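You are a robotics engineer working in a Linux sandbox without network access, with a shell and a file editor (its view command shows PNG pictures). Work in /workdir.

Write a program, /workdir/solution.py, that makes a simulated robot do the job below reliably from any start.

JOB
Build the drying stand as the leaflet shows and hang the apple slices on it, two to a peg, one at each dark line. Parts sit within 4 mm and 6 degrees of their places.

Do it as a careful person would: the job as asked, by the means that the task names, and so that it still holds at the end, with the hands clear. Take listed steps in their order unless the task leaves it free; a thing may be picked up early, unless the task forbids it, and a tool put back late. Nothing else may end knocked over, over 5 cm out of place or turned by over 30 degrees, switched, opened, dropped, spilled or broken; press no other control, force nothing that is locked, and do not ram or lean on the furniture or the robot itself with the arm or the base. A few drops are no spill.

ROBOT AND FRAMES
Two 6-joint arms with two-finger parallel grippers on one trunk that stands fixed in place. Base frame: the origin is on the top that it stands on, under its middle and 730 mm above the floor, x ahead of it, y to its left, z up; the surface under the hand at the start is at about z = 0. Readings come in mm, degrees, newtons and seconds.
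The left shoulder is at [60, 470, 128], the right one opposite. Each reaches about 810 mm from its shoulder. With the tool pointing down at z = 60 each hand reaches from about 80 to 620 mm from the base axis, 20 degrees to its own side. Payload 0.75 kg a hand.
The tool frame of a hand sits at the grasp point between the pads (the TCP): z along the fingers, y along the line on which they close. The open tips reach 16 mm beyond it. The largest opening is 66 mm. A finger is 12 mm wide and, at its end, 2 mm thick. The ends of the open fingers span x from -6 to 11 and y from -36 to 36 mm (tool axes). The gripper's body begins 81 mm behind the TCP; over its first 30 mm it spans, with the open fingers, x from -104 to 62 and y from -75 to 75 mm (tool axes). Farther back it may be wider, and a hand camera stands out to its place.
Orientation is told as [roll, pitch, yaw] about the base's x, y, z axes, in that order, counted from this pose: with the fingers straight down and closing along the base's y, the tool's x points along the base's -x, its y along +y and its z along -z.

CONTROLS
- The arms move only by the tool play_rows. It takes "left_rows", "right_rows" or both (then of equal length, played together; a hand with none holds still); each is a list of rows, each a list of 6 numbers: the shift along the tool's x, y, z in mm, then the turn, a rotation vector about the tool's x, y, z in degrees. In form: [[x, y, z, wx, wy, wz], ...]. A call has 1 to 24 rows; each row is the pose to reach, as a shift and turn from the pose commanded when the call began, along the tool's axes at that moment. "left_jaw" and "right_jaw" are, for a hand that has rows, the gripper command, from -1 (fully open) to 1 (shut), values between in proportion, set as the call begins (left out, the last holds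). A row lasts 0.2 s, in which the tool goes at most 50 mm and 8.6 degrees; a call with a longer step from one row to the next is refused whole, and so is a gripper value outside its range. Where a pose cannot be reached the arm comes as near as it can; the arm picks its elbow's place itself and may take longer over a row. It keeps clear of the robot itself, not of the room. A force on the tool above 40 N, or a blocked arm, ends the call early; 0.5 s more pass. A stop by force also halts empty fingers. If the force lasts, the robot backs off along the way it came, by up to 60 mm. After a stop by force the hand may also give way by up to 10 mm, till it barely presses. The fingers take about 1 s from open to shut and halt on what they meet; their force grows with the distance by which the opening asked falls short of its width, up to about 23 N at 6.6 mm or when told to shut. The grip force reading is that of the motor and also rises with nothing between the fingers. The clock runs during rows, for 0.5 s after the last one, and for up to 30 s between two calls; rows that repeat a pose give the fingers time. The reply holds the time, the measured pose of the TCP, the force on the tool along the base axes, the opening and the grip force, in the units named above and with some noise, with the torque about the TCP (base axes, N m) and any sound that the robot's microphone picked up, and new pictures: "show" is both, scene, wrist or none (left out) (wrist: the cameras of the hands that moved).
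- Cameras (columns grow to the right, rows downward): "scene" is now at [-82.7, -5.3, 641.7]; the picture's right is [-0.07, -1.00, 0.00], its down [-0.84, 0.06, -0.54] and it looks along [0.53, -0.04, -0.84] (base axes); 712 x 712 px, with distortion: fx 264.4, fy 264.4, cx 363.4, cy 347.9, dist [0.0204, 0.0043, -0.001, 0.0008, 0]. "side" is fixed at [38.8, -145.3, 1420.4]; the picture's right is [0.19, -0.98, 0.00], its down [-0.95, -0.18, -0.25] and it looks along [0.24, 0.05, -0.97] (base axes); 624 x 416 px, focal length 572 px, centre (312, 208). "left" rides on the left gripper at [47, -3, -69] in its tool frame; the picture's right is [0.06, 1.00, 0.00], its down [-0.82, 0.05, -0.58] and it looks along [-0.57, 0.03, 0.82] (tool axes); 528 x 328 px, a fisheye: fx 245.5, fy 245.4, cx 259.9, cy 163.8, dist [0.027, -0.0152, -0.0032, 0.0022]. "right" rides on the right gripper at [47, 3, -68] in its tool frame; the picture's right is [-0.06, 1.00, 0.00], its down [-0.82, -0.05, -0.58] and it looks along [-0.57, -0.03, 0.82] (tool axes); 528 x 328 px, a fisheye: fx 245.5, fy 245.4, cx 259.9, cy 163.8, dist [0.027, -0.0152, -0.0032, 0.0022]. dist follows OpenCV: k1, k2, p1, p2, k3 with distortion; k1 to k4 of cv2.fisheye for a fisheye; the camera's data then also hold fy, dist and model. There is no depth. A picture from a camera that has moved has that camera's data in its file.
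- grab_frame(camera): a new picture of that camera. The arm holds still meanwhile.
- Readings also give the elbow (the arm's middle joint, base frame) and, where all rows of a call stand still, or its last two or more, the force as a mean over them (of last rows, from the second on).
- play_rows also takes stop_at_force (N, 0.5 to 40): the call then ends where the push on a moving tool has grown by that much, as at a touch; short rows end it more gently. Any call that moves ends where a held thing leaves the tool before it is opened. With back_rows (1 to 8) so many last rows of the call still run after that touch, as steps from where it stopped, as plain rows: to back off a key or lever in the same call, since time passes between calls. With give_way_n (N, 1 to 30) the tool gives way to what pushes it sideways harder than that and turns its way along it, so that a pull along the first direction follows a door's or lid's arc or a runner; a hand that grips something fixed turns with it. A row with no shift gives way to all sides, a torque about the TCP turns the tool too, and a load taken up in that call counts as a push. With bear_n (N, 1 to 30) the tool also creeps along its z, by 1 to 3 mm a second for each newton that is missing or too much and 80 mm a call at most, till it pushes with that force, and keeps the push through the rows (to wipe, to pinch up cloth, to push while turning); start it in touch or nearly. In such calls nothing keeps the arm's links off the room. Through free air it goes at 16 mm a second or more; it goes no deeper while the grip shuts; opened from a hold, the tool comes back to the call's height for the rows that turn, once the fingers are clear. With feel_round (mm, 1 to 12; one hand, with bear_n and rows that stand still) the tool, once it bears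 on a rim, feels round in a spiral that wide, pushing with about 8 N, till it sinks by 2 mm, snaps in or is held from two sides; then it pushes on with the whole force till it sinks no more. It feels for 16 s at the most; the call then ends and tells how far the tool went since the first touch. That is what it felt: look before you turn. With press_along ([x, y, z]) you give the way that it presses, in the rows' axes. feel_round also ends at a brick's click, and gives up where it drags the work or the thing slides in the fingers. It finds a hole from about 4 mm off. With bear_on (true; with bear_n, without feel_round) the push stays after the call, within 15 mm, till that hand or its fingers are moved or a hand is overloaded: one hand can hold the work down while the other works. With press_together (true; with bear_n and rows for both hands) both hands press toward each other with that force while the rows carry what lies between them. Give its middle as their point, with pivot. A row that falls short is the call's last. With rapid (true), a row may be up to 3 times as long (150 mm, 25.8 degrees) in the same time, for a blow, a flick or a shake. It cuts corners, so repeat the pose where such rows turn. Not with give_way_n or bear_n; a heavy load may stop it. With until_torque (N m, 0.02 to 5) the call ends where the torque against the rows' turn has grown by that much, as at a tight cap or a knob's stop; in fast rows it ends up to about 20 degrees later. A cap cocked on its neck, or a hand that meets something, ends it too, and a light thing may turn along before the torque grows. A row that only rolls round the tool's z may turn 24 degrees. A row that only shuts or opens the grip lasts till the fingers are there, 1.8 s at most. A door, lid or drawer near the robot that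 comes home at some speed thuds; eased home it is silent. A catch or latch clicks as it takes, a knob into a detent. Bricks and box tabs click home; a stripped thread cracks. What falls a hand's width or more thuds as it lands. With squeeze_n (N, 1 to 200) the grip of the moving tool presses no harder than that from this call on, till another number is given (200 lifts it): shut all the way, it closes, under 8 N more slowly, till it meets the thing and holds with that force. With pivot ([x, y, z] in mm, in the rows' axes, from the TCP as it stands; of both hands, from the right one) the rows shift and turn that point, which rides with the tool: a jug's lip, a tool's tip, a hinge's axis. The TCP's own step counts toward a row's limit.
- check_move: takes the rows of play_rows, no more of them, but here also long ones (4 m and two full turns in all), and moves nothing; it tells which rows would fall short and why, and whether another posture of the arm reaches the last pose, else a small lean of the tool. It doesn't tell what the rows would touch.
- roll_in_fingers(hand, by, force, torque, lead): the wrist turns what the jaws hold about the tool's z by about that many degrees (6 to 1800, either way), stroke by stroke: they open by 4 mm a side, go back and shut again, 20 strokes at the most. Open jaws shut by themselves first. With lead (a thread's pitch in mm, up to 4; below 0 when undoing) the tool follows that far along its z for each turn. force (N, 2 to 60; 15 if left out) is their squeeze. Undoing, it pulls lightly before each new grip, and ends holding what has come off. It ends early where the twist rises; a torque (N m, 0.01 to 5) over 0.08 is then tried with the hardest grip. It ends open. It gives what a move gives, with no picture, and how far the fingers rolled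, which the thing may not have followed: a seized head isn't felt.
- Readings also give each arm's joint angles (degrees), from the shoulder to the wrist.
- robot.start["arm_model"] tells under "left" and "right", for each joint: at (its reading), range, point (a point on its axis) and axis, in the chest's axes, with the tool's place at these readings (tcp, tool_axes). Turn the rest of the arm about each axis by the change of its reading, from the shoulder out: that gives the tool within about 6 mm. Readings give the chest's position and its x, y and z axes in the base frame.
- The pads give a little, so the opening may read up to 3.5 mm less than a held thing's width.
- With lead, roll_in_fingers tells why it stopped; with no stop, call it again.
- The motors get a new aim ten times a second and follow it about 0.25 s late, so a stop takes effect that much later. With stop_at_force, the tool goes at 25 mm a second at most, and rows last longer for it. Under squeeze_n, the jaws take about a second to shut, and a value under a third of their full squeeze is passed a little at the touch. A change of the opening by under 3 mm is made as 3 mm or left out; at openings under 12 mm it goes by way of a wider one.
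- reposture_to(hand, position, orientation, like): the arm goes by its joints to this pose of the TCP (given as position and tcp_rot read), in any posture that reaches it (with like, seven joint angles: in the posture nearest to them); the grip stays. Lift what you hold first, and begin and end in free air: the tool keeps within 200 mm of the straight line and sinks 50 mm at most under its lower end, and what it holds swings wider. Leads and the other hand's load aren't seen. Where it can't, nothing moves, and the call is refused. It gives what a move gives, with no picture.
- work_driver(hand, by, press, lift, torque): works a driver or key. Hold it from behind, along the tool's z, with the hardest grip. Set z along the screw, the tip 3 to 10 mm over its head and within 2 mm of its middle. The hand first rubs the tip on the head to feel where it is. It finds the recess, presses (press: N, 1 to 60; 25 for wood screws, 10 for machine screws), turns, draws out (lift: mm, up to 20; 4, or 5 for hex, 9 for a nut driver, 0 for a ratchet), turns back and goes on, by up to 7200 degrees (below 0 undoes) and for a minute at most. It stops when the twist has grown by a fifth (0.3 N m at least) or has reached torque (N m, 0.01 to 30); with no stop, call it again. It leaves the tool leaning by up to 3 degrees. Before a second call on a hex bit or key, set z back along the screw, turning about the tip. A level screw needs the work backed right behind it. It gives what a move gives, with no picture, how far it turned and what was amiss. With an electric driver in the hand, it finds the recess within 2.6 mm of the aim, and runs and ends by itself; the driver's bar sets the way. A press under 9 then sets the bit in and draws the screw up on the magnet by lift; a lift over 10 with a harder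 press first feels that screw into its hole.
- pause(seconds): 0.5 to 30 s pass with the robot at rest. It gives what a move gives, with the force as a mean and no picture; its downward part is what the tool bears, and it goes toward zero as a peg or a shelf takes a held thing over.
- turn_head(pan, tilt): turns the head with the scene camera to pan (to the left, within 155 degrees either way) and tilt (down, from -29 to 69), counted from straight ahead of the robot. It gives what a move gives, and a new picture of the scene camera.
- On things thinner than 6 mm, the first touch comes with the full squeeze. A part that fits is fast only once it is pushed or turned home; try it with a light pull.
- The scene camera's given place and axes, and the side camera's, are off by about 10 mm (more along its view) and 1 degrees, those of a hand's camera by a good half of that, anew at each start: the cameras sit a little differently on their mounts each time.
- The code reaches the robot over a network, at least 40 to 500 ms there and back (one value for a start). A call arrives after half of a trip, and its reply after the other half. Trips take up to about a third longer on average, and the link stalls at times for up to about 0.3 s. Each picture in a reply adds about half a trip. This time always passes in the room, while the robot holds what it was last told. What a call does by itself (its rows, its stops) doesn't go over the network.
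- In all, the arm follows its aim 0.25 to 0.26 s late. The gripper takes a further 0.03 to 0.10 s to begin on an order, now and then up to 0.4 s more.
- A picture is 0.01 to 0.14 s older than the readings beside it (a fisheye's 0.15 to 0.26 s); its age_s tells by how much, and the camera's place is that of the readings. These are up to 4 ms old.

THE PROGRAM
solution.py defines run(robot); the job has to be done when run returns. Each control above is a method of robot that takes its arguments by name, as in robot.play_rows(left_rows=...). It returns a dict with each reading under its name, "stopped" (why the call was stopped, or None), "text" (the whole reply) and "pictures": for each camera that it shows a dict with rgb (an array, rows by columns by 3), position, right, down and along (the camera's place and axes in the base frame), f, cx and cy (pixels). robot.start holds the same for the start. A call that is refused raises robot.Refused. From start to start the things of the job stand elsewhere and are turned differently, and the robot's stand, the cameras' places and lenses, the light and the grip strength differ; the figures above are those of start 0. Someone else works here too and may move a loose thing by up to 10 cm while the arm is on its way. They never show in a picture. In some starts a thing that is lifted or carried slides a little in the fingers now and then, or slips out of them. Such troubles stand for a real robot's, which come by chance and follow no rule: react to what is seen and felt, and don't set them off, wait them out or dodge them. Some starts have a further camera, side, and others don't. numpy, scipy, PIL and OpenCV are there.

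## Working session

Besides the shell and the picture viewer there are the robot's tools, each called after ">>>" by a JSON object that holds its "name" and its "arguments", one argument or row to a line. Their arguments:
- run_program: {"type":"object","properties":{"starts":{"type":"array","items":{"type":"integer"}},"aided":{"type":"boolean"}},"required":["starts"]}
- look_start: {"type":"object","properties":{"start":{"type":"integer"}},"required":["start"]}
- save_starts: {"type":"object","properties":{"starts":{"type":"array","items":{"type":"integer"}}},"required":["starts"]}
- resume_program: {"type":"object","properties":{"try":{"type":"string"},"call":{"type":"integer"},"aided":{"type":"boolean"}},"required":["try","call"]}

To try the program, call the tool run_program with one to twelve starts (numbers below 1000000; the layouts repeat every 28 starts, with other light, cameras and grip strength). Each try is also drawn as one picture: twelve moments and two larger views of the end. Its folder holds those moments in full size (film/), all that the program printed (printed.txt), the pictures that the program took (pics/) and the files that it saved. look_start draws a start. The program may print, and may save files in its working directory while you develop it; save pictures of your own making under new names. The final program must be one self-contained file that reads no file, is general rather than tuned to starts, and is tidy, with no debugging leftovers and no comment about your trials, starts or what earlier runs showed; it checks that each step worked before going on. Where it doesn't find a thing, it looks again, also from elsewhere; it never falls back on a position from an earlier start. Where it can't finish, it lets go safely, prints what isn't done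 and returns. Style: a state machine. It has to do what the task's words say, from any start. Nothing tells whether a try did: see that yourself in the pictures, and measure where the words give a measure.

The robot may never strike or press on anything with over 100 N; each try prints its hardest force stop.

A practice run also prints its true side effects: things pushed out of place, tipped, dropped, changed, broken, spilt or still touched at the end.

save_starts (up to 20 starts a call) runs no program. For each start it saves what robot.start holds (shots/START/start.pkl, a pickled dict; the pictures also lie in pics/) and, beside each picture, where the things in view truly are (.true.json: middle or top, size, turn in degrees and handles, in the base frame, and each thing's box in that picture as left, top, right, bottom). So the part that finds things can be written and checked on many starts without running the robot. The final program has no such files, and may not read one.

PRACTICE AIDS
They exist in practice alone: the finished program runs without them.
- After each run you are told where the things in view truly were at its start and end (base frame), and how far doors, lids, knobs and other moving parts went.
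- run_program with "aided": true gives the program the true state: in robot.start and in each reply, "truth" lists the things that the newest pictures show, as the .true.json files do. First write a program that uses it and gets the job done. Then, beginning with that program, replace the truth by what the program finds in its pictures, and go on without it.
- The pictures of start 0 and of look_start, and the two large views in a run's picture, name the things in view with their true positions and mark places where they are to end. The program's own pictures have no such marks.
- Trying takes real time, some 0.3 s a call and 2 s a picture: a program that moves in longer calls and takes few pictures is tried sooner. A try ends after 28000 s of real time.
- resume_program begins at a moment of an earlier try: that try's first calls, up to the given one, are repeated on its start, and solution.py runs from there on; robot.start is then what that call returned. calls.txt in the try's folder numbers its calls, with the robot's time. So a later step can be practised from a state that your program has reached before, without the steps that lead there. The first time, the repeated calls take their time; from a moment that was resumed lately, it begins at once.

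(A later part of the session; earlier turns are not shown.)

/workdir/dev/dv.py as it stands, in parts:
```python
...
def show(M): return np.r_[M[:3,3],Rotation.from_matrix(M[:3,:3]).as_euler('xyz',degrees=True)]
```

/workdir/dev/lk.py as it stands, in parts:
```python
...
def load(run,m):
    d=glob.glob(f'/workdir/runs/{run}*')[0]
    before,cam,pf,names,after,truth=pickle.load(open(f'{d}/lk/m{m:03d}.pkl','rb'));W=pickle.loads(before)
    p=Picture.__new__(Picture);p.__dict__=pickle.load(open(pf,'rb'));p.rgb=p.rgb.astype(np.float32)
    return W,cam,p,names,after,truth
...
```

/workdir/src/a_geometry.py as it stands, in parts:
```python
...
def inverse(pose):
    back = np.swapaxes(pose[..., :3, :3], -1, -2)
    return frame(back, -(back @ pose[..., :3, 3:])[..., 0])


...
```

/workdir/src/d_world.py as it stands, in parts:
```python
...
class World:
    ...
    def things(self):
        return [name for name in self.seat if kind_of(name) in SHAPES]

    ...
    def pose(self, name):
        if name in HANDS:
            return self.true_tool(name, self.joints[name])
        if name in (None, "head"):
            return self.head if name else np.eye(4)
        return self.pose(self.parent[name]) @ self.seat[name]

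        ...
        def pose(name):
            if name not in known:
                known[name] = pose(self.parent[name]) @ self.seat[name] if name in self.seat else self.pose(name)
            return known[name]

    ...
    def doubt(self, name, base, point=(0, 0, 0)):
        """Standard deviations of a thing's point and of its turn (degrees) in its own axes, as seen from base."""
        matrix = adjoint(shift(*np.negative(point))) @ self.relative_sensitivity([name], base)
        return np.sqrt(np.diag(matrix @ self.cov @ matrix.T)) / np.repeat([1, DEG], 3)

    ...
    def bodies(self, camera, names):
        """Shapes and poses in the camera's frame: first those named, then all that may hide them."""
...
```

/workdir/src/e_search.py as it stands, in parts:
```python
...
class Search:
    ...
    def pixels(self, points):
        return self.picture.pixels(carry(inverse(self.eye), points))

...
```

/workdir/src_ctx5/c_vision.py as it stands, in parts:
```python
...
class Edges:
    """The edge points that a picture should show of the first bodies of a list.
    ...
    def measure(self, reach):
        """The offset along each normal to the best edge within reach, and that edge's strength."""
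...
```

```bash
cd /workdir && cat src/b_shapes.py
```

```text
from a_geometry import *

# ---------------------------------------------------------------- the shapes of the things

TABLE, WOOD, SHADE, BROWN, FLESH, PEEL, BLUE, WHITE, BLACK = range(9)
# For each colour: log(red / green), log(blue / green), and 0.4 log(brightness / the table's).
TINTS = np.array([(-0.27, -0.02, 0), (0.21, -0.44, 0.2), (0.25, -0.45, -0.2), (0.5, -0.68, 0), (0.03, -0.33, 0.16),
                  (0.7, -0.4, 0), (-0.5, 0.65, -0.25), (0, 0, 0.36), (0, 0, -0.36)], np.float32)

BOARD_TOP, SOCKET_TOP, SOCKET_Y = 25, 58, 55
MAST_HEIGHT, FORK_FLOOR = 145, 115
HOLES = (-125, -45, 45, 125)
PEG_RADIUS, PEG_LENGTH, TENON, DARK_LINES = 5.5, 112, 22, (36, 82)
SLICE_RADIUS, CORE_RADIUS, SLICE_HALF = 31.2, 11.3, 4
REST_SLOTS = (-63, -21, 21, 63)
RACK_SLOTS = tuple(itertools.product((-40, 40), (-66, -22, 22, 66)))


class Shape:
    """A thing's solids, and points along the edges that a picture may show of them.

    A point with a radius stands for a rounded edge or a rod, whose outline depends on the view.
    A point with an inward direction borders a patch of its own colour; one with an outward direction
    shows from that side only. Rods and rings lie along y.
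    """

    def __init__(self, colour):
        self.colour = colour
        self.boxes, self.rods, self.pieces = [], [], []
        self.edge(np.zeros((0, 3)), 0)

    def box(self, x, y, z):
        self.boxes.append(np.array([sorted(x), sorted(y), sorted(z)], float).T)

    def edge(self, points, along, colour=None, inward=0, radius=0, slope=0, outward=0):
        ones, threes = np.ones(len(points), int), np.ones((len(points), 3))
        self.pieces.append((points, along * threes, (colour or self.colour) * ones, inward * threes,
                            radius * ones, slope * ones, outward * threes, len(self.pieces) * ones))

    def line(self, a, b, **details):
        a, b = np.array(a, float), np.array(b, float)
        length = np.linalg.norm(b - a)
        steps = np.linspace(1.5, length - 1.5, max(1, int(length / 1.5) - 1))
        self.edge(a + steps[:, None] * unit(b - a), unit(b - a), **details)

    def rectangle(self, x, y, z, hollow=False):
        corners = np.array([(x[0], y[0], z), (x[1], y[0], z), (x[1], y[1], z), (x[0], y[1], z)])
        for a, b in zip(corners, np.roll(corners, 1, 0)):
            self.line(a, b, **(dict(colour=SHADE, inward=unit(corners.mean(0) - (a + b) / 2)) if hollow else {}))

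    def posts(self, x, y, z):
        for at in itertools.product(x, y):
            self.line((*at, z[0]), (*at, z[1]))

    def rounded_box(self, x, y, z, radius):
        self.box(*[(low + 0.3 * radius, high - 0.3 * radius) for low, high in (x, y, z)])
        low, high = np.array([x, y, z], float).T + [[radius], [-radius]]
        for axis, signs in itertools.product(range(3), itertools.product((-1, 1), repeat=2)):
            outward = np.insert(signs, axis, 0)
            self.line(np.where(outward > 0, high, low), np.where(outward < 0, low, high),
                      radius=radius, outward=outward)

    def ring(self, middle, radius, hollow=False, **details):
        angles = np.linspace(0, 2 * np.pi, max(20, int(radius * 5)), endpoint=False)
        spokes = np.c_[np.cos(angles), 0 * angles, np.sin(angles)]
        self.edge(middle + radius * spokes, np.cross(spokes, (0, 1, 0)),
                  **(dict(colour=SHADE, inward=-spokes) if hollow else details))

    def band(self, y, half, radius, colour):
        for side in (-1, 1):
            self.ring((0, y + side * half, 0), radius, colour=colour, inward=(0, -side, 0))

    def flanks(self, y, radii, colour=None):
        share = np.linspace(0, 1, max(3, int((y[1] - y[0]) / 1.5) + 1))[1:-1]
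        points = np.outer(y[0] + share * (y[1] - y[0]), (0, 1, 0))
        for side in (1, -1):
            self.edge(points, (0, 1, 0), colour, radius=side * (radii[0] + share * (radii[1] - radii[0])),
                      slope=(radii[1] - radii[0]) / (y[1] - y[0]))

    def finish(self):
        (self.points, self.along, self.colours, self.inward, self.radius, self.slope, self.outward,
         self.piece) = [np.concatenate(column) for column in zip(*self.pieces)]
        self.boxes = np.array(self.boxes).reshape(-1, 2, 3)
        rods = [[(-r, y0, -r), (r, y1, r)] for y0, y1, r, _ in self.rods]
        self.hull = np.concatenate([self.boxes, np.array(rods, float).reshape(-1, 2, 3)])
        spots = np.r_[self.hull.reshape(-1, 3), self.points]
        self.bounds = np.array([spots.min(0), spots.max(0)])
        self.middle, self.size = self.bounds.mean(0), np.linalg.norm(np.ptp(self.bounds, axis=0)) / 2
        return self

    def distance(self, points):
        """How far points lie outside the solids; below zero inside."""
        points = points[..., None, :]
        beyond = [np.maximum(self.boxes[:, 0] - points, points - self.boxes[:, 1])]
        for y0, y1, radius, core in self.rods:
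            spoke = np.hypot(points[..., X], points[..., Z])
            beyond.append(np.stack([np.maximum(spoke - radius, core - spoke if core else -radius),
                                    np.maximum(y0 - points[..., Y], points[..., Y] - y1), 0 * spoke - radius], -1))
        beyond = np.concatenate(beyond, -2)
        return (np.linalg.norm(np.maximum(beyond, 0), axis=-1) + np.minimum(beyond.max(-1), 0)).min(-1)

    def filling(self, count):
        """Points spread at random through the solids."""
        points = RANDOM.uniform(*self.bounds, (30 * count, 3))
        return points[self.distance(points) < 0][:count]

    def outline(self, eye):
        """The edge points and their directions as seen from the eye, and which of them apply."""
        points, along = self.points.copy(), self.along.copy()
        valid = ~self.outward.any(1) | ((unit(eye - points) * self.outward).sum(1) > 0.2)
        curved = self.radius != 0
        radius, slope, outward = self.radius[curved], self.slope[curved], self.outward[curved]
        sight = eye - points[curved]
        ahead = (sight * along[curved]).sum(1)
        sight -= ahead[:, None] * along[curved]
        cosine = (abs(radius) + slope * ahead) / (np.linalg.norm(sight, axis=1) + 1e-9)
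        side = np.cross(along[curved], unit(sight))
        side *= np.sign(np.where(outward.any(1), (side * outward).sum(1), radius))[:, None]
        normal = unit(sight) * cosine[:, None] + side * np.sqrt(np.maximum(1 - cosine ** 2, 0))[:, None]
        valid[curved] = (abs(cosine) < 1) & (normal * outward >= 0).all(1)
        points[curved] += abs(radius)[:, None] * normal
        along[curved] += slope[:, None] * normal
        return points, along, valid

    def cast(self, eye, rays, shrink=0):
        """How far each ray from the eye goes till it meets a solid."""
        rays = np.where(abs(rays) < 1e-9, 1e-9, rays)
        a = (self.boxes[:, 0] + shrink - eye) / rays[:, None]
        b = (self.boxes[:, 1] - shrink - eye) / rays[:, None]
        enter, leave = np.minimum(a, b).max(2), np.maximum(a, b).min(2)
        depth = np.where((enter < leave) & (enter > 0), enter, np.inf).min(1, initial=np.inf)
        square = rays[:, X] ** 2 + rays[:, Z] ** 2
        nearest = -(eye[X] * rays[:, X] + eye[Z] * rays[:, Z]) / square
        miss = eye[X] ** 2 + eye[Z] ** 2 - nearest ** 2 * square
        for y0, y1, radius, core in self.rods:
            a, b = (y0 + shrink - eye[Y]) / rays[:, Y], (y1 - shrink - eye[Y]) / rays[:, Y]
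            half = np.sqrt(np.maximum((radius - shrink) ** 2 - miss, 0) / square)
            enter = np.maximum(np.minimum(a, b), nearest - half)
            leave = np.minimum(np.maximum(a, b), nearest + half)
            if core:
                half = np.sqrt(np.maximum((core + shrink) ** 2 - miss, 0) / square)
                enter = np.where(abs(enter - nearest) < half, nearest + half, enter)
            depth = np.minimum(depth, np.where((enter < leave) & (enter > 0), enter, np.inf))
        return depth


def foot_shape():
    """The origin is under the board's middle; the pegs will point to -y."""
    shape = Shape(WOOD)
    shape.rounded_box((-160, 160), (-85, 85), (0, BOARD_TOP), 5.6)
    shape.box((-150, 150), (-75, 75), (0, BOARD_TOP))
    x, y, z = (-22.4, 22.4), (SOCKET_Y - 28.4, SOCKET_Y + 28.4), (BOARD_TOP, SOCKET_TOP)
    for side in (-1, 1):
        for chamfer in (0, 1.8):
            height = (BOARD_TOP, SOCKET_TOP - 2 + chamfer / 0.9)
            shape.box((side * (12.4 + chamfer), side * 22.4), y, height)
            shape.box(x, (SOCKET_Y + side * (18.4 + chamfer), SOCKET_Y + side * 28.4), height)
    shape.rectangle(x, y, SOCKET_TOP)
    shape.posts(x, y, z)
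    shape.rectangle((-14.2, 14.2), (SOCKET_Y - 20.2, SOCKET_Y + 20.2), SOCKET_TOP)
    shape.rectangle((-12.4, 12.4), (SOCKET_Y - 18.4, SOCKET_Y + 18.4), SOCKET_TOP - 2, hollow=True)
    return shape.finish()


def mast_shape():
    """The origin is under the mast; the fork is open along x."""
    shape, x, y, chamfer = Shape(WOOD), (-12, 12), (-18, 18), MAST_HEIGHT - 3
    shape.box(x, y, (0, FORK_FLOOR))
    shape.rectangle(x, y, 0)
    shape.posts(x, y, (0, chamfer))
    shape.posts(x, (-7.4, 7.4), (FORK_FLOOR, chamfer))
    for side in (-1, 1):
        shape.box(x, (side * 7.4, side * 18), (FORK_FLOOR - 1, chamfer))
        shape.box((-10.9, 10.9), (side * 8.8, side * 18), (FORK_FLOOR - 1, MAST_HEIGHT))
        shape.rectangle((-10.9, 10.9), (side * 8.8, side * 18), MAST_HEIGHT)
        shape.line((side * 12, -7.4, FORK_FLOOR), (side * 12, 7.4, FORK_FLOOR))
    return shape.finish()


def bar_shape():
    """The origin is in the middle of the waist; the holes run along y."""
    shape, y, z = Shape(WOOD), (-12, 12), (-15, 15)
    shape.box((-14, 14), (-7, 7), z)
    for side in (-1, 1):
        shape.box((side * 12.5, side * 150), y, z)
        shape.posts((side * 12.5, side * 150), y, z)
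        for height in z:
            shape.line((-12.5, side * 7, height), (12.5, side * 7, height))
            shape.line((side * 150, -12, height), (side * 150, 12, height))
            for face in (-1, 1):
                shape.line((side * 12.5, face * 12, height), (side * 150, face * 12, height))
                shape.line((side * 12.5, face * 7, height), (side * 12.5, face * 12, height))
        for x in HOLES:
            shape.ring((x, side * 12, 0), 4.1, hollow=True)
    return shape.finish()


def peg_shape():
    """The origin is in the shoulder; the tenon points to +y."""
    shape = Shape(WOOD)
    shape.rods = [(5 - PEG_LENGTH, 0, PEG_RADIUS, 0), (-PEG_LENGTH, 0, 3, 0), (-1, TENON - 3, 4, 0), (0, TENON, 2, 0)]
    shape.flanks((-PEG_LENGTH, 5 - PEG_LENGTH), (3, PEG_RADIUS))
    shape.flanks((5 - PEG_LENGTH, 0), (PEG_RADIUS, PEG_RADIUS))
    shape.flanks((0, TENON - 3), (4, 4))
    shape.flanks((TENON - 3, TENON), (4, 2))
    for y, radius in ((-PEG_LENGTH, 3), (0, PEG_RADIUS), (TENON, 2)):
        shape.ring((0, y, 0), radius)
    for line in DARK_LINES:
        shape.band(-line, 0.9, PEG_RADIUS, SHADE)
    return shape.finish()


def slice_shape():
    shape = Shape(FLESH)
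    shape.rods = [(-SLICE_HALF, SLICE_HALF, SLICE_RADIUS, CORE_RADIUS)]
    shape.flanks((-SLICE_HALF, SLICE_HALF), (SLICE_RADIUS, SLICE_RADIUS), PEEL)
    shape.band(0, 2.75, SLICE_RADIUS, PEEL)
    for side in (-1, 1):
        for radius in (SLICE_RADIUS, CORE_RADIUS):
            shape.ring((0, side * SLICE_HALF, 0), radius, outward=(0, side, 0))
    return shape.finish()


def rest_shape():
    """The pegs lie along y."""
    shape = Shape(BROWN)
    shape.rounded_box((-85, 85), (-50, 50), (0, 7.7), 2)
    ends = [-85] + [x + side * 7.3 for x in REST_SLOTS for side in (-1, 1)] + [85]
    for rail in ((-44.5, -34.4), (34.4, 44.5)):
        shape.box((-85, 85), rail, (0, 21))
        for tooth in zip(ends[::2], ends[1::2]):
            shape.box(tooth, rail, (16, 28))
            shape.rectangle(tooth, rail, 28)
    return shape.finish()


def rack_shape():
    """The slices face along y."""
    shape = Shape(BLUE)
    shape.rounded_box((-80, 80), (-85, 85), (0, 7), 1.5)
    for x, y in RACK_SLOTS:
        for side in (-1, 1):
            shape.box((x - 32.5, x + 32.5), (y + side * 5, y + side * 8), (0, 24))
    return shape.finish()


def leaflet_shape():
    """A tent whose ridge runs along x."""
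    shape = Shape(WHITE)
    for level in range(10):
        half = 96.5 * (1 - level / 10)
        shape.box((-210, 210), (-half, half), (26.5 * level, 26.5 * (level + 1)))
    shape.rectangle((-210, 210), (-96.5, 96.5), 0)
    for x, y in itertools.product((-210, 210), (-96.5, 96.5)):
        shape.line((x, y, 0), (x, 0, 265))
    return shape.finish()


SHAPES = {"foot": foot_shape(), "mast": mast_shape(), "bar": bar_shape(), "peg": peg_shape(),
          "slice": slice_shape(), "rest": rest_shape(), "rack": rack_shape(), "leaflet": leaflet_shape()}

# Each edge of a finger: its two ends, and the way from it into the finger.
FINGER_EDGES = np.array([
    [(-2.3, 0.3, 12.2), (-20.7, 5.45, -38.8), (0, 1, 0)], [(14.5, 15.2, -13.3), (8.85, 3.1, 14.8), (-1, 0, 0)],
    [(6.9, 4.8, -25.3), (10.0, 6.5, -41.9), (1, 0, 0)], [(10.5, 6.55, -43.4), (15.8, 7.2, -49.1), (1, 0, 1)],
    [(12.2, 7.8, -55.9), (5.8, 7.6, -56.0), (0, 0, -1)]])
FINGER_HIDES = np.array([
    [(-30, 8, -65), (-5, 0, 14), (5.5, -0.3, 17), (8.5, 2.2, 17), (20, 27, -40), (20, 70, -55), (-30, 70, -75)],
    [(-30, 8, -65), (21, 6, -42), (24, 6, -45), (24, 27, -45), (24, 70, -55), (0, 70, -75), (-30, 70, -75)]])


def on_finger(points, side, opening):
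    """Points of a finger, told from its inner face, in the tool's frame."""
    return (np.asarray(points, float) + (0, opening / 2, 0)) * (1, side, 1)


def open_fingers_shape(opening):
    shape = Shape(TABLE)
    for side, (a, b, inward) in itertools.product((-1, 1), FINGER_EDGES):
        shape.line(*on_finger((a, b), side, opening), colour=BLACK, inward=inward * (1, side, 1))
    return shape.finish()


def finger_section(depth):
    """The span in x and in y of a finger, so far behind its tip."""
    return (-5 - 0.3 * depth, 7 + 0.2 * depth), (0.1 * depth, 2 + 0.43 * depth)


@functools.lru_cache(None)
def gripper_shape(opening):
    shape, depths = Shape(BLACK), (0, 6, 14, 24, 36, 52, 72, 90)
    for side, (near, far) in itertools.product((-1, 1), zip(depths, depths[1:])):
        x, y = finger_section(min(far, 72))
        shape.box((x[0], x[1] + 12 * (far == 72)), side * (opening / 2 + np.array([0.1 * near, y[1]])), (16 - near, 16 - far))
    shape.box((-33, 33), (-78, 78), (-104, -72))
    shape.box((-115, 66), (-24, 24), (-145, -92))
    shape.box((33, 66), (-16, 16), (-95, -62))
    shape.box((-40, 40), (-40, 40), (-235, -100))
    return shape.finish()


def block_shape(*boxes):
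    shape = Shape(BLACK)
    for box in boxes:
        shape.box(*box)
    return shape.finish()


UPPER_ARM_SHAPE = block_shape(((-35, 35), (-45, 45), (0, 340)), ((0, 95), (-45, 45), (250, 345)))
FOREARM_SHAPE = block_shape(((-40, 320), (-38, 38), (-38, 38)))
TRUNK_SHAPE = block_shape(((-60, 35), (-40, 40), (0, 200)), ((-130, 10), (-45, 45), (200, 560)),
                          *[((-140, 150), (y - 100, y + 100), (0, 25)) for y in (-470, 470)],
                          *[((-10, 130), (y - 70, y + 70), (0, 170)) for y in (-470, 470)])


def kind_of(name):
    return name.rstrip("0123456789")
```

```bash
cd /workdir && ls runs | tail -30 && ls shots/0 shots/0/pics && python -c "
import json,glob
f=sorted(glob.glob('shots/0/pics/*scene*.true.json'))[0]
d=json.load(open(f))
print(json.dumps(d)[:1800])
" && cat dev/t55.py dev/t56.py dev/lk.py
```

```text
012_start1
013_start1
014_start1
015_start1
016_start1
016_start12
017_start12
017_start3
018_start13
018_start4
019_start1
019_start12
019_start4
020_start0
020_start1
020_start12
020_start4
021_start0
021_start1
021_start16
021_start4
022_start56
022_start58
022_start59
022_start60
022_start61
022_start62
022_start63
022_start64
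023_start58
shots/0:
pics
start.pkl

shots/0/pics:
000_left.json
000_left.png
000_left.true.json
000_right.json
000_right.png
000_right.true.json
000_scene.json
000_scene.png
000_scene.true.json
000_side.json
000_side.png
000_side.true.json
{"time_s": 0.0, "things": [{"name": "drying stand foot", "centre": [497.0, -120.0, 29.0], "size": [320.0, 170.0, 58.0], "yaw": 180.0, "tilt": 0, "foot_top_z": [0.0, 58.0], "box": [356, 261, 420, 342]}, {"name": "forked mast", "centre": [362.0, 287.0, 73.0], "size": [24.0, 36.0, 145.0], "yaw": 162.0, "tilt": 0, "foot_top_z": [0.0, 145.0], "box": [218, 301, 256, 344]}, {"name": "cross bar", "centre": [190.0, -94.0, 15.0], "size": [300.0, 24.0, 30.0], "yaw": 88.0, "tilt": 0, "foot_top_z": [0.0, 30.0], "box": [327, 380, 448, 394]}, {"name": "drying peg", "centre": [334.0, 147.0, 27.0], "size": [11.0, 11.0, 134.0], "yaw": -101.0, "tilt": 90, "foot_top_z": [21.0, 34.0], "box": [286, 321, 302, 362]}, {"name": "cored apple slice", "centre": [424.0, -364.0, 38.0], "size": [62.0, 62.0, 8.0], "yaw": -103.0, "tilt": 90, "foot_top_z": [0.0, 76.0], "box": [458, 300, 481, 314]}, {"name": "cored apple slice", "centre": [406.0, -442.0, 38.0], "size": [62.0, 62.0, 8.0], "yaw": -103.0, "tilt": 90, "foot_top_z": [0.0, 76.0], "box": [485, 303, 510, 318]}, {"name": "drying peg", "centre": [326.0, 104.0, 27.0], "size": [11.0, 11.0, 134.0], "yaw": -101.0, "tilt": 90, "foot_top_z": [21.0, 34.0], "box": [303, 323, 317, 364]}, {"name": "cored apple slice", "centre": [467.0, -374.0, 38.0], "size": [62.0, 62.0, 8.0], "yaw": -103.0, "tilt": 90, "foot_top_z": [0.0, 76.0], "box": [458, 288, 480, 301]}, {"name": "cored apple slice", "centre": [449.0, -451.0, 38.0], "size": [62.0, 62.0, 8.0], "yaw": -103.0, "tilt": 90, "foot_top_z": [0.0, 76.0], "box": [485, 292, 508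, 305]}, {"name": "drying peg", "centre": [318.0, 65.0, 27.0], "size": [11.0, 11.0, 134.0], "yaw": -101.0, "tilt": 90, "foot_top_z": [21.0, 34.0], "box": [318, 324, 331, 366]}, {"name": "cored apple slice", "centre": [510.0, -383.0, 38.0], "
from ck import *
import os
for d in sorted(glob.glob('/workdir/runs/02[12]*')):
    fs=sorted(glob.glob(d+'/ck/*.pkl'),key=lambda f:(f.split('/')[-1][:4],os.path.getmtime(f)));out=[];done=set()
    for f in fs:
        st=f.split('/')[-1].split('_',1)[1].rsplit('_',1)[0]
        if st not in('PUSH','WITHDRAW'): continue
        j=pickle.load(open(f,'rb'))[1]
        if j.place.kind!='peg': continue
        W=j.world;hole=W.pose('bar')@j.place.seat;P=inverse(hole)@W.pose(j.part);o=j.remaining()
        cam=(inverse(hole)@W.pose(j.hand+' camera'))[:3,3];u=unit(cam*(1,0,1));v=np.cross(u,(0,1,0))
        if st=='PUSH' and 3<o<15 and j.goal not in done:
            mouth=P[:3,3]-P[:3,1]*P[1,3]/P[1,1];done.add(j.goal)
            out.append('%s%s %+.1f,%+.1f a%.0f'%(j.hand[0],j.goal[-1],mouth@u,mouth@v,np.degrees(np.arctan2(cam@u,-cam[1]))))
        if st=='WITHDRAW' and (j.goal,1) not in done:
            done.add((j.goal,1));t=carry(P,[(0,22,0)])[0];out.append('(%s%s miss y%+.1f)'%(j.hand[0],j.goal[-1],t[1]))
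    print(d[-11:],' | '.join(out))
from lk import *
from i_job import *
run='022_start58'
for m in (134,148):
  W,cam,p,names,after,truth=load(run,m);W.parent,W.seat,W.error=after['p'],after['s'],after['e']
  st=W.state();name=names[0];eye=W.pose(cam)
  tip=lambda:carry(inverse(W.pose(cam))@W.pose(name),[(0,22,0)])[0]
  t0=tip();s=unit(t0);R0=(inverse(W.pose(cam))@W.pose(name))[:3,1];print('range',np.linalg.norm(t0))
  for d in (-4,0,4):
    W.restore(st);C=W.seat[cam];W.put(name,'left',shift(*(C[:3,:3]@s*d))@W.seat[name],spread(3,3))
    for k in range(2): sup=W.match(cam,p,[name]);W.loosen(name,spread(2,2))
    W.reset(name,spread(3,3));sup=W.match(cam,p,[name])
    print(m,d,'-> %.1f'%((tip()-t0)@s),(tip()-t0).round(1),'tilt %.1f'%np.degrees(np.arccos(R0@(inverse(W.pose(cam))@W.pose(name))[:3,1])),W.doubt(name,cam,(0,22,0)).round(1),sup)
  hole=lambda:carry(inverse(W.pose(cam))@W.pose('bar'),[(-45 if abs(carry(inverse(W.pose('bar'))@W.pose(name),[(0,0,0)])[0][0]+45)<20 else 45,-12,0)])[0]
  W.restore(st);h0=hole()
  for d in (-3,0,3):
    W.restore(st);B=shift(*(eye[:3,:3]@s*d))@W.pose('bar')
    for k in range(3): W.put('bar',None,B,spread(3,3));sup=W.match(cam,p,['bar']);B=W.pose('bar')
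    print('  bar',d,'-> %.1f'%((hole()-h0)@s),(hole()-h0).round(1),W.doubt('bar',cam,(45,-12,0)).round(1),sup)
"""python lk.py RUN scale cols [crop=x0,y0,x1,y1] m1 m2r(raw) m3n(rematch) ..."""
from dv import *
import i_job,glob
def load(run,m):
    d=glob.glob(f'/workdir/runs/{run}*')[0]
    before,cam,pf,names,after,truth=pickle.load(open(f'{d}/lk/m{m:03d}.pkl','rb'));W=pickle.loads(before)
    p=Picture.__new__(Picture);p.__dict__=pickle.load(open(pf,'rb'));p.rgb=p.rgb.astype(np.float32)
    return W,cam,p,names,after,truth
if __name__=='__main__':
    run,sc,cols=sys.argv[1],float(sys.argv[2]),int(sys.argv[3]);ims=[];crop=None;lab=[]
    for a in sys.argv[4:]:
        if a.startswith('crop='): crop=[int(int(v)*sc) for v in a[5:].split(',')];continue
        W,cam,p,names,after,truth=load(run,int(a.rstrip('rnb')))
        if a[-1]=='n': print(a,{k:round(v,2) for k,v in W.match(cam,p,names).items()})
        elif a[-1]!='b': W.parent,W.seat,W.error=after['p'],after['s'],after['e']
        if a[-1]=='r': p.hidden[:]=0
        im=overlay(W,cam,p,[] if a[-1]=='r' else [n for n in W.things() if n!='leaflet'],sc)
        ims.append(im[crop[1]:crop[3],crop[0]:crop[2]] if crop else im);lab.append(a)
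    mont(ims,'/workdir/v/a.png',cols,1,labels=lab)
```

```bash
cd /workdir && python dev/sm.py 022_start59 022_start60 022_start63 022_start64 | cut -c1-220
```

```text
# 022_start59

c23 s R lp30,27,p15,p5,p1,1, [ 0.1 0. -1.3 -0.2 0.9 -0. ]
c64 f R lp22,p10,p-0, [ 0.2 0.2 -0.2 -0.3 -0.5 -0.3]
c99 h4 R lp20,9,p1, [ 0. -0.8 -0. 0.6 0. -0.8]
c135 h3 R lp7,p0, [ 0.1 -0.6 0. 1.3 -0. -0.5]
c180 h2 L>R lp21,14,p12,2,p0, [ 0.2 -0.4 -0.1 1.7 -0. 1.3]
c241 h1 L>R lp7,p0, [ 0.1 -0.4 -0. 1.6 -0. 1.1]
c299 i2 R lp6, [-0.2 -0.4 -0. 0.1 0. 0.6]
c327 i4 R lp7, [ 0.1 0.4 -0.2 0.5 0. 0.3]
c354 i1 R lp7, [ 0.2 -0.2 -0. -0.6 -0. -1.6]
c380 i3 R lp6, [-0.2 0.7 -0.2 0.1 0. 0.3]
c407 o2 R lp6, [-0. 0.9 -0. -0.5 0. -0.2]
c433 o4 R lp4, [-0.9 0.4 -0.4 -0.8 0. -0.2]
c466 o1 R lp6, [-0.3 0.6 -0.1 -0.2 0. -0.2]
c494 o3 R lp6, [-0. -1.1 -0. -0.2 0. 0.6] INSPECT
   !! The stand is built and all slices hang at their lines.
   
# 022_start60

c23 s L lp29,22,p11,p-1, [ 0. 0.1 -1.9 -0. 0.7 -0. ]
c64 f R lp30,30, WITHDRAW47,R lp20,p8,p-0, [-0. -0. -0. 0.1 -0.3 -0.5]
c116 h4 R lp22,22, WITHDRAW35,R lp4,p0, [ 0. -0.8 -0. 1.1 0. -1.4]
c179 h3 R lp8,p0, [-0.1 -0.5 -0. 1. -0. -0. ]
c216 h2 R lp8,p1, [ 0.2 -0.5 -0. 1.7 -0. 2. ]
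c259 h1 R lp8,p0, [ 0.1 -0.6 -0. 0.8 -0. 0.8]
c294 i2 R lp5, [-0.4 0.5 -0.2 -0.1 0. -0.1]
c321 i4 R lp5, [ 0.3 -0.4 -0. 0. 0. 0.6]
c348 i1 R lp7, [-0.3 2. -0.1 0.5 0. -0.2]
c378 i3 R lp4, [ 0.3 -1.2 -0. 0.4 0. -0. ]
c408 o2 R lp6, [-0.4 -0.3 -0.1 -0. 0. -0.4]
c436 o4 R lp6, [-0.7 0.5 -0.3 -0.6 0. 0.2]
c465 o1 R lp7, [ 1. -0.1 -0.1 0.2 -0. -0.3]
c493 o3 R lp6, [ 0.6 -1. 0.1 0.1 0. 0.1] INSPECT CHECK [-0.1 -1.2 -0. 2.2 -0. -1. ] CHECK [-0.9 2.3 0.1 -0.2 -0. -0.6]
   !! The stand is built and all slices hang at their lines.
   
# 022_start63

c25 s L>R lp25,p13,p2,p-1, [-0. 0. -1.3 -0.2 -0.6 0. ]
c78 f R lp20,p7,p3,4,p4,5, [-0.3 -0.3 0.5 0.3 -0.5 -0. ]
c118 h1 R lp15,12,p1, [ 0. -0.7 0. 1.4 -0. 0.3]
c148 h2 R lp22,22, WITHDRAW29,R lp6,p-0, [ 0. -0.2 -0. 1.4 0. 0.6]
c197 h3 L lp22,23, WITHDRAW33,L lp20,5,p2,0, [-0.2 -0.6 0. 0.9 0. -0.5]
c273 h4 L lp14,12,p1, [-0.1 -1.1 0. -0.1 0. -0.4]
c313 i3 R lp7, [-0.4 0.3 -0.1 0.4 0. -0.2]
c344 i1 R lp6, [-0.1 -1.1 -0.2 0.1 0. -0.1]
c373 i4 R lp5, [-0.2 1.1 -0.1 0.6 0. 0.2]
c401 i2 R lp6, [-0.4 0.4 -0.1 0.2 0. -0.4]
c431 o3 R lp5, [-0.6 -0.6 0.1 -0.5 0. -2.1]
c461 o1 R lp6, [ 0.1 0. -0.2 -0.5 0. 0.9]
c488 o4 R lp6, [ 0.1 -0.4 -0. 0.3 0. 0.1]
c520 o2 R lp6, [ 0.1 0. -0.1 0.1 0. -0.2] INSPECT CHECK [-0.1 -4.8 -0.1 3.5 0. -1.5] [-0.2 -4.8 -0.1 3.5 -0. -1.7] [-0.1 -4.8 -0.1 3.3 -0. -1.6] CHECK [-0. -3.5 -0.1 3.8 -0. -0.5] [ 0. -3.8 -0. 3.5 -0. -0.1] [-0. -3.6 -0
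   !! Not done: hole 1
   
# 022_start64

c23 s R lp26,p15,p1, [-0.1 -0.1 -1. 0. -0.7 -0. ]
c53 f R lp20,p6,p4,4,p4,4, [ 0.1 -0.2 0.2 0.4 -0.2 -0.1]
c91 h1 R lp14,12,p4,0, [ 0. -1.2 -0.1 1.6 -0. -1.1]
c127 h2 R lp8,p0, [ 0. -0.6 -0. 1.3 -0. 0.6]
c159 h3 L>R lp10,9,p0, [-0.2 -0.3 0.1 1.8 0. -1. ]
c213 h4 L>R lp9,p0, [-0. -0.5 0. 1.2 -0. -0.5]
c261 i3 R lp7, [ 0.3 -0.1 -0.1 0.2 -0. -0.5]
c289 i1 R lp6, [ 0.8 -1.3 -0.5 -0.1 0. 0.1]
c318 i4 R lp6, [ 0.2 0.2 -0.1 0.4 0. -0.2]
c346 i2 R lp7, [ 0.1 -0.5 -0. 0.3 0. -0.1]
c381 o3 R lp7, [ 0.4 -0.2 -0.2 -0. 0. 0.3]
c408 o1 R lp5, [ 0.1 -1.1 -0.2 -0.9 0. 0.8]
c435 o4 R lp6, [ 0.6 -0.8 -0.2 0.1 0. -0.2]
c462 o2 R lp6, [ 0.1 1.1 -0.2 -0.3 0. 0.2] INSPECT CHECK [-0. -0.7 -0. 2.6 0. -1.8] [-0.2 -1. -0.1 2.4 -0. -1.4]
   !! The stand is built and all slices hang at their lines.
   
```

```bash
cd /workdir && ls runs/022_start63 runs/022_start63/film | head -50; python dev/sm.py 022_start63 | tail -4 | cut -c1-700; cat dev/ck.py dev/dv.py; ls dev
```

```text
runs/022_start63:
calls.pkl
calls.txt
ck
film
film.png
lk
log.txt
pics
printed.txt
solution.py

runs/022_start63/film:
00_0s.png
01_32s.png
02_76s.png
03_131s.png
04_186s.png
05_280s.png
06_385s.png
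07_531s.png
08_691s.png
09_854s.png
10_999s.png
11_1165s.png
c488 o4 R lp6, [ 0.1 -0.4 -0. 0.3 0. 0.1]
c520 o2 R lp6, [ 0.1 0. -0.1 0.1 0. -0.2] INSPECT CHECK [-0.1 -4.8 -0.1 3.5 0. -1.5] [-0.2 -4.8 -0.1 3.5 -0. -1.7] [-0.1 -4.8 -0.1 3.3 -0. -1.6] CHECK [-0. -3.5 -0.1 3.8 -0. -0.5] [ 0. -3.8 -0. 3.5 -0. -0.1] [-0. -3.6 -0. 3.5 0. -0.3] CHECK [-1. -2.1 -0. 0.3 0. 0.2]
   !! Not done: hole 1
   
from dv import *
import glob,i_job as J
from i_job import *
def ck(run,tag):
    f=sorted(glob.glob(f'/workdir/runs/{run}*/ck/*{tag}*'))[0];return pickle.load(open(f,'rb'))[1]
def who(sp,q):
    out=[];B=sp.bodies
    for b in B:
        sp.bodies=[b];out.append(round(float(sp.clearance(q[None])[0]),1))
    sp.bodies=B;return out
import sys,pickle,time;sys.path[:0]=['/workdir/src','/workdir']
from d_world import *
from mont import mont
np.set_printoptions(precision=2,suppress=True,linewidth=200)
def overlay(W,cam,pic,names,sc=1.5):
    im=(255*(pic.rgb[...,::-1]/255.)**.75).astype(np.uint8);im[pic.hidden>0]=im[pic.hidden>0]//2+np.array([50,0,50],np.uint8)
    im=cv2.resize(im,None,fx=sc,fy=sc,interpolation=cv2.INTER_CUBIC)
    if names:
        e=Edges(pic,W.bodies(cam,names),len(names))
        if len(e.body):
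          off,st=e.measure(2)
          for p,o,s,c in zip(e.pixels,off,st,e.contrast):
            cv2.circle(im,tuple(((p+.5)*sc*16-8).astype(int)),int(8+sc*3),(0,255,0) if abs(o)<1.2 and s>10 else (0,0,255) if c>.1 else (255,128,0),-1,cv2.LINE_AA,4)
    return im
def tool(r,h): return frame(Rotation.from_euler('xyz',r[h+'_tcp_rot'],degrees=True).as_matrix(),r[h+'_position'])@TOOL_DOWN
def at(x,y,yaw,z=0): return shift(x,y,z)@turn(Z,yaw*DEG)
def show(M): return np.r_[M[:3,3],Rotation.from_matrix(M[:3,:3]).as_euler('xyz',degrees=True)]
__pycache__
base.py
build.py
cache0.pkl
cache1.pkl
cache10.pkl
cache11.pkl
cache12.pkl
cache13.pkl
cache14.pkl
cache15.pkl
cache16.pkl
cache17.pkl
cache18.pkl
cache19.pkl
cache2.pkl
cache20.pkl
cache21.pkl
cache22.pkl
cache23.pkl
cache24.pkl
cache25.pkl
cache26.pkl
cache27.pkl
cache3.pkl
cache4.pkl
cache5.pkl
cache6.pkl
cache7.pkl
cache8.pkl
cache9.pkl
ck.py
d1.txt
d2.txt
dry.py
dv.py
ed.py
exp2.py
exp_peg.py
hook.py
lay.py
lk.py
res.py
slid.py
sm.py
stub.py
t1.py
t10.py
t11.py
t12.py
t13.py
t14.py
t15.py
t16.py
t17.py
t18.py
t19.py
t2.py
t20.py
t21.py
t22.py
t22b.py
t3.py
t30.py
t31.py
t4.py
t40.py
t5.py
t50.py
t51.py
t52.py
t53.py
t54.py
t55.py
t56.py
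t6.py
t7.py
t8.py
t9.py
vis.py
```

```bash
cd /workdir/dev && cat > t57.py <<'EOF'
from ck import *
import os,sys
for run in sys.argv[1:]:
  d=glob.glob(f'/workdir/runs/{run}*')[0];last=None;print(run)
  for f in sorted(glob.glob(d+'/ck/*.pkl'),key=lambda f:(f.split('/')[-1][:4],os.path.getmtime(f))):
    j=pickle.load(open(f,'rb'))[1];W=j.world
    v=[round(-(W.seat[j.filled[f'hole {h}']][1,3]+12),1) if f'hole {h}' in j.filled else -9 for h in (1,2,3,4)]
    if last is None or max(abs(np.array(v)-last))>0.7:
        print('  ',f.split('/')[-1][:-4],j.goal,[float(x) for x in v]);last=np.array(v)
EOF
python t57.py 022_start63 022_start60 022_start59 022_start64
```

```text
022_start63
   0000_PREPARE_0.0 None [-9.0, -9.0, -9.0, -9.0]
   0148_CHOOSE_318.6 hole 1 [0.7, -9.0, -9.0, -9.0]
   0197_CHOOSE_399.4 hole 2 [0.2, 0.2, -9.0, -9.0]
   0241_WITHDRAW_486.2 hole 3 [0.7, 1.1, -9.0, -9.0]
   0273_CHOOSE_540.3 hole 3 [4.1, 3.5, 0.6, -9.0]
   0302_PUSH_601.6 hole 4 [4.8, 3.7, 0.7, -9.0]
   0313_CHOOSE_623.7 hole 4 [4.9, 3.6, 0.7, 1.1]
   0426_RELEASE_866.6 inner line of peg 2 [5.7, 3.5, 0.8, 0.8]
   0456_RELEASE_927.9 outer line of peg 3 [5.0, 3.7, 1.3, 0.5]
   0480_PUSH_975.6 outer line of peg 1 [5.7, 3.8, 1.8, 0.8]
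   0520_CHOOSE_1052.4 outer line of peg 4 [5.8, 4.0, 2.6, 2.2]
   0541_PUSH_1096.0 outer line of peg 2 [5.9, 4.1, 1.5, 2.2]
   0555_CHOOSE_1125.0 outer line of peg 2 [6.0, 3.9, 1.8, 0.8]
   0562_CHOOSE_1143.9 hole 1 [4.8, 3.7, 0.8, 0.6]
022_start60
   0000_PREPARE_0.0 None [-9.0, -9.0, -9.0, -9.0]
   0179_CHOOSE_399.2 hole 4 [-9.0, -9.0, -9.0, 0.8]
   0216_CHOOSE_478.6 hole 3 [-9.0, -9.0, 0.5, 0.8]
   0259_CHOOSE_566.2 hole 2 [-9.0, 0.5, 0.7, 0.4]
   0294_CHOOSE_644.3 hole 1 [0.6, 0.5, 0.6, 0.6]
   0514_PUSH_1080.9 outer line of peg 3 [1.1, 1.3, 1.0, 1.1]
022_start59
   0000_PREPARE_0.0 None [-9.0, -9.0, -9.0, -9.0]
   0135_CHOOSE_328.0 hole 4 [-9.0, -9.0, -9.0, 0.8]
   0180_CHOOSE_422.1 hole 3 [-9.0, -9.0, 0.6, 0.9]
   0241_CHOOSE_563.5 hole 2 [-9.0, 0.4, 2.5, 1.8]
   0299_CHOOSE_687.6 hole 1 [0.4, 0.5, 2.8, 1.8]
   0368_LINE_UP_833.6 inner line of peg 1 [1.1, 0.7, 2.9, 1.9]
   0375_RELEASE_845.7 inner line of peg 1 [0.4, 1.1, 2.7, 1.8]
   0421_LINE_UP_938.5 outer line of peg 2 [0.6, 0.3, 2.6, 1.8]
   0466_CHOOSE_1020.2 outer line of peg 4 [0.6, 1.0, 2.6, 2.6]
   0480_LINE_UP_1050.9 outer line of peg 1 [1.1, 1.0, 3.4, 2.2]
   0525_CHOOSE_1136.2 outer line of peg 3 [0.8, 1.0, 2.6, 2.3]
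022_start64
   0000_PREPARE_0.0 None [-9.0, -9.0, -9.0, -9.0]
   0127_CHOOSE_296.4 hole 1 [1.2, -9.0, -9.0, -9.0]
   0159_CHOOSE_349.5 hole 2 [0.6, 0.6, -9.0, -9.0]
   0213_CHOOSE_460.5 hole 3 [0.5, 0.3, 0.3, -9.0]
   0261_CHOOSE_560.0 hole 4 [0.5, 0.4, 0.4, 0.5]
   0346_CHOOSE_724.0 inner line of peg 4 [1.6, 0.7, 1.1, 1.0]
   0400_PUSH_826.7 outer line of peg 3 [0.8, 0.6, 1.4, 0.8]
   0435_CHOOSE_894.5 outer line of peg 1 [1.8, 1.2, 1.5, 0.9]
   0495_CHOOSE_1014.1 outer line of peg 2 [0.4, 0.9, 0.4, 1.4]
```

```bash
cd /workdir/dev && cat res.py; cat > t58.py <<'EOF'
from lk import *
from i_job import *
run=sys.argv[1]
NAMES=['-','endL','endR','bodyL','bodyR','tenL','tenR','tapL','tapR','rEnd','rSh','rTip','b1a','b1b','b2a','b2b']
for m in map(int,sys.argv[2:]):
  W,cam,p,names,after,truth=load(run,m);W.parent,W.seat,W.error=after['p'],after['s'],after['e']
  name=[n for n in W.things() if W.parent[n] in HANDS][0]
  V=inverse(W.pose(cam))@W.pose(name)
  print(m,name,'cam in peg',inverse(V)[:3,3].round(1),'cam seat',show(W.seat[cam]),'peg in hand',show(W.seat[name]))
  print(' doubt tip',W.doubt(name,cam,(0,22,0)).round(2))
  e=Edges(p,W.bodies(cam,[name]),1);off,st=e.measure(3)
  for k in np.unique(e.piece):
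    s=e.piece==k;g=s&(st>10)
    print('  %-6s n%3d good%3d contrast %.2f strength %3.0f off %+.2f sd %.2f'%(NAMES[k],s.sum(),g.sum(),e.contrast[s].mean(),np.median(st[s]),np.median(off[g]) if g.any() else 0,off[g].std() if g.any() else 0),e.pixels[s].mean(0).round(),e.normal[s].mean(0).round(1))
EOF
python t58.py 022_start58 134 148; python lk.py 022_start58 3 2 crop=170,0,360,328 134 134r
```

```text
"""python res.py KIND RUN[:m,m,..] ... : per-edge residuals (mm, outward of colour in the picture) solved as 3D offsets"""
from lk import *
import os
kind=sys.argv[1];sh=SHAPES[kind];N={};
for a in sys.argv[2:]:
    run,_,ms=a.partition(':');d=glob.glob(f'/workdir/runs/{run}*')[0]
    ms=[int(m) for m in ms.split(',')] if ms else [int(f[1:4]) for f in sorted(os.listdir(d+'/lk')) if f[0]=='m']
    for m in ms:
        W,cam,p,names,after,truth=load(run,m)
        if cam=='scene' or not any(kind_of(n)==kind for n in names): continue
        sup=W.match(cam,p,names);names=[n for n in names if kind_of(n)==kind and sup.get(n,0)>.55]
        if not names: continue
        e=Edges(p,W.bodies(cam,names),len(names));off,st=e.measure(3);ok=(st>12)&~e.crowded()&(e.range<260)
        for pc in np.unique(e.piece[ok]):
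            k=ok&(e.piece==pc)
            if k.sum()<3: continue
            A=e.across[k,:3].mean(0);o=np.median(off[k]);N.setdefault(pc%1000,[]).append(np.r_[A,o])
for pc in sorted(N):
    R=np.array(N[pc]);A,o=R[:,:3],R[:,3];C=np.linalg.inv(A.T@A/.3**2+np.eye(3)/2**2);x=C@A.T@o/.3**2;P=sh.points[sh.piece==pc]
    if '-v' in os.environ.get('V','') or (abs(x)>np.maximum(.2,1.5*np.sqrt(np.diag(C)))).any(): print(pc,P[0].round(1),P[-1].round(1),'n',len(R),'d',x.round(2),'sd',np.sqrt(np.diag(C)).round(2))
134 peg1 cam in peg [ -6.1 -51.1  98.6] cam seat [ 56.98  -6.08 -75.77 -35.61   0.06  86.26] peg in hand [ 24.44  -0.04  30.46 135.56  -0.01  90.14]
 doubt tip [0.35 0.33 0.77 0.67 2.07 0.31]
  bodyL  n 47 good 45 contrast 0.58 strength 158 off -0.32 sd 0.18 [276. 222.] [1. 0.]
  bodyR  n 45 good 45 contrast 0.48 strength 102 off -0.20 sd 0.20 [249. 221.] [-1. -0.]
  tenL   n 11 good  8 contrast 0.00 strength  15 off +0.07 sd 1.48 [278.  67.] [1. 0.]
  tenR   n 11 good 11 contrast 0.00 strength  45 off -0.12 sd 0.23 [260.  66.] [-1.  -0.1]
  tapL   n  1 good  1 contrast 0.00 strength  26 off +1.34 sd 0.00 [275.  46.] [ 0.7 -0.7]
  tapR   n  1 good  1 contrast 0.00 strength  33 off +0.18 sd 0.00 [265.  46.] [-0.7 -0.7]
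  rSh    n 11 good  8 contrast 0.00 strength  21 off -0.32 sd 0.90 [269.  81.] [ 0.  -0.7]
  rTip   n  9 good  7 contrast 0.00 strength  33 off -0.12 sd 0.26 [270.  44.] [ 0.  -0.5]
  b1a    n  4 good  4 contrast 0.40 strength  26 off -0.31 sd 0.18 [263. 165.] [-0.  1.]
  b1b    n  4 good  4 contrast 0.40 strength  31 off +0.23 sd 0.19 [264. 160.] [ 0. -1.]
  b2a    n 10 good  9 contrast 0.40 strength  30 off +0.15 sd 0.14 [258. 282.] [0.1 0.9]
  b2b    n 10 good  8 contrast 0.40 strength  23 off -0.02 sd 0.10 [258. 277.] [-0.1 -0.9]
148 peg1 cam in peg [ -6.1 -51.   98.7] cam seat [ 56.99  -6.03 -75.77 -35.61   0.04  86.28] peg in hand [ 24.39  -0.06  30.44 135.63  -0.03  90.11]
 doubt tip [0.34 0.32 0.76 0.66 2.67 0.31]
  bodyL  n 47 good 46 contrast 0.60 strength 153 off -0.27 sd 0.21 [276. 222.] [1. 0.]
  bodyR  n 46 good 46 contrast 0.47 strength  97 off -0.27 sd 0.21 [249. 221.] [-1. -0.]
  tenL   n 11 good  5 contrast 0.00 strength   8 off +0.11 sd 1.10 [278.  67.] [1. 0.]
  tenR   n 11 good 11 contrast 0.00 strength  49 off -0.15 sd 0.40 [260.  67.] [-1.  -0.1]
  tapL   n  1 good  1 contrast 0.00 strength  25 off -3.16 sd 0.00 [275.  46.] [ 0.7 -0.7]
  tapR   n  1 good  1 contrast 0.00 strength  43 off +0.19 sd 0.00 [264.  46.] [-0.7 -0.7]
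  rSh    n 11 good  9 contrast 0.00 strength  23 off -0.34 sd 0.22 [269.  81.] [ 0.  -0.7]
  rTip   n  9 good  5 contrast 0.00 strength  30 off -0.23 sd 0.77 [270.  44.] [ 0.  -0.5]
  b1a    n  4 good  4 contrast 0.40 strength  23 off -0.17 sd 0.28 [263. 165.] [-0.  1.]
  b1b    n  4 good  4 contrast 0.40 strength  33 off +0.34 sd 0.14 [264. 161.] [ 0. -1.]
  b2a    n 10 good  9 contrast 0.40 strength  32 off +0.10 sd 0.12 [258. 282.] [0.1 0.9]
  b2b    n 10 good  8 contrast 0.40 strength  28 off -0.07 sd 0.06 [258. 277.] [-0.1 -0.9]
```

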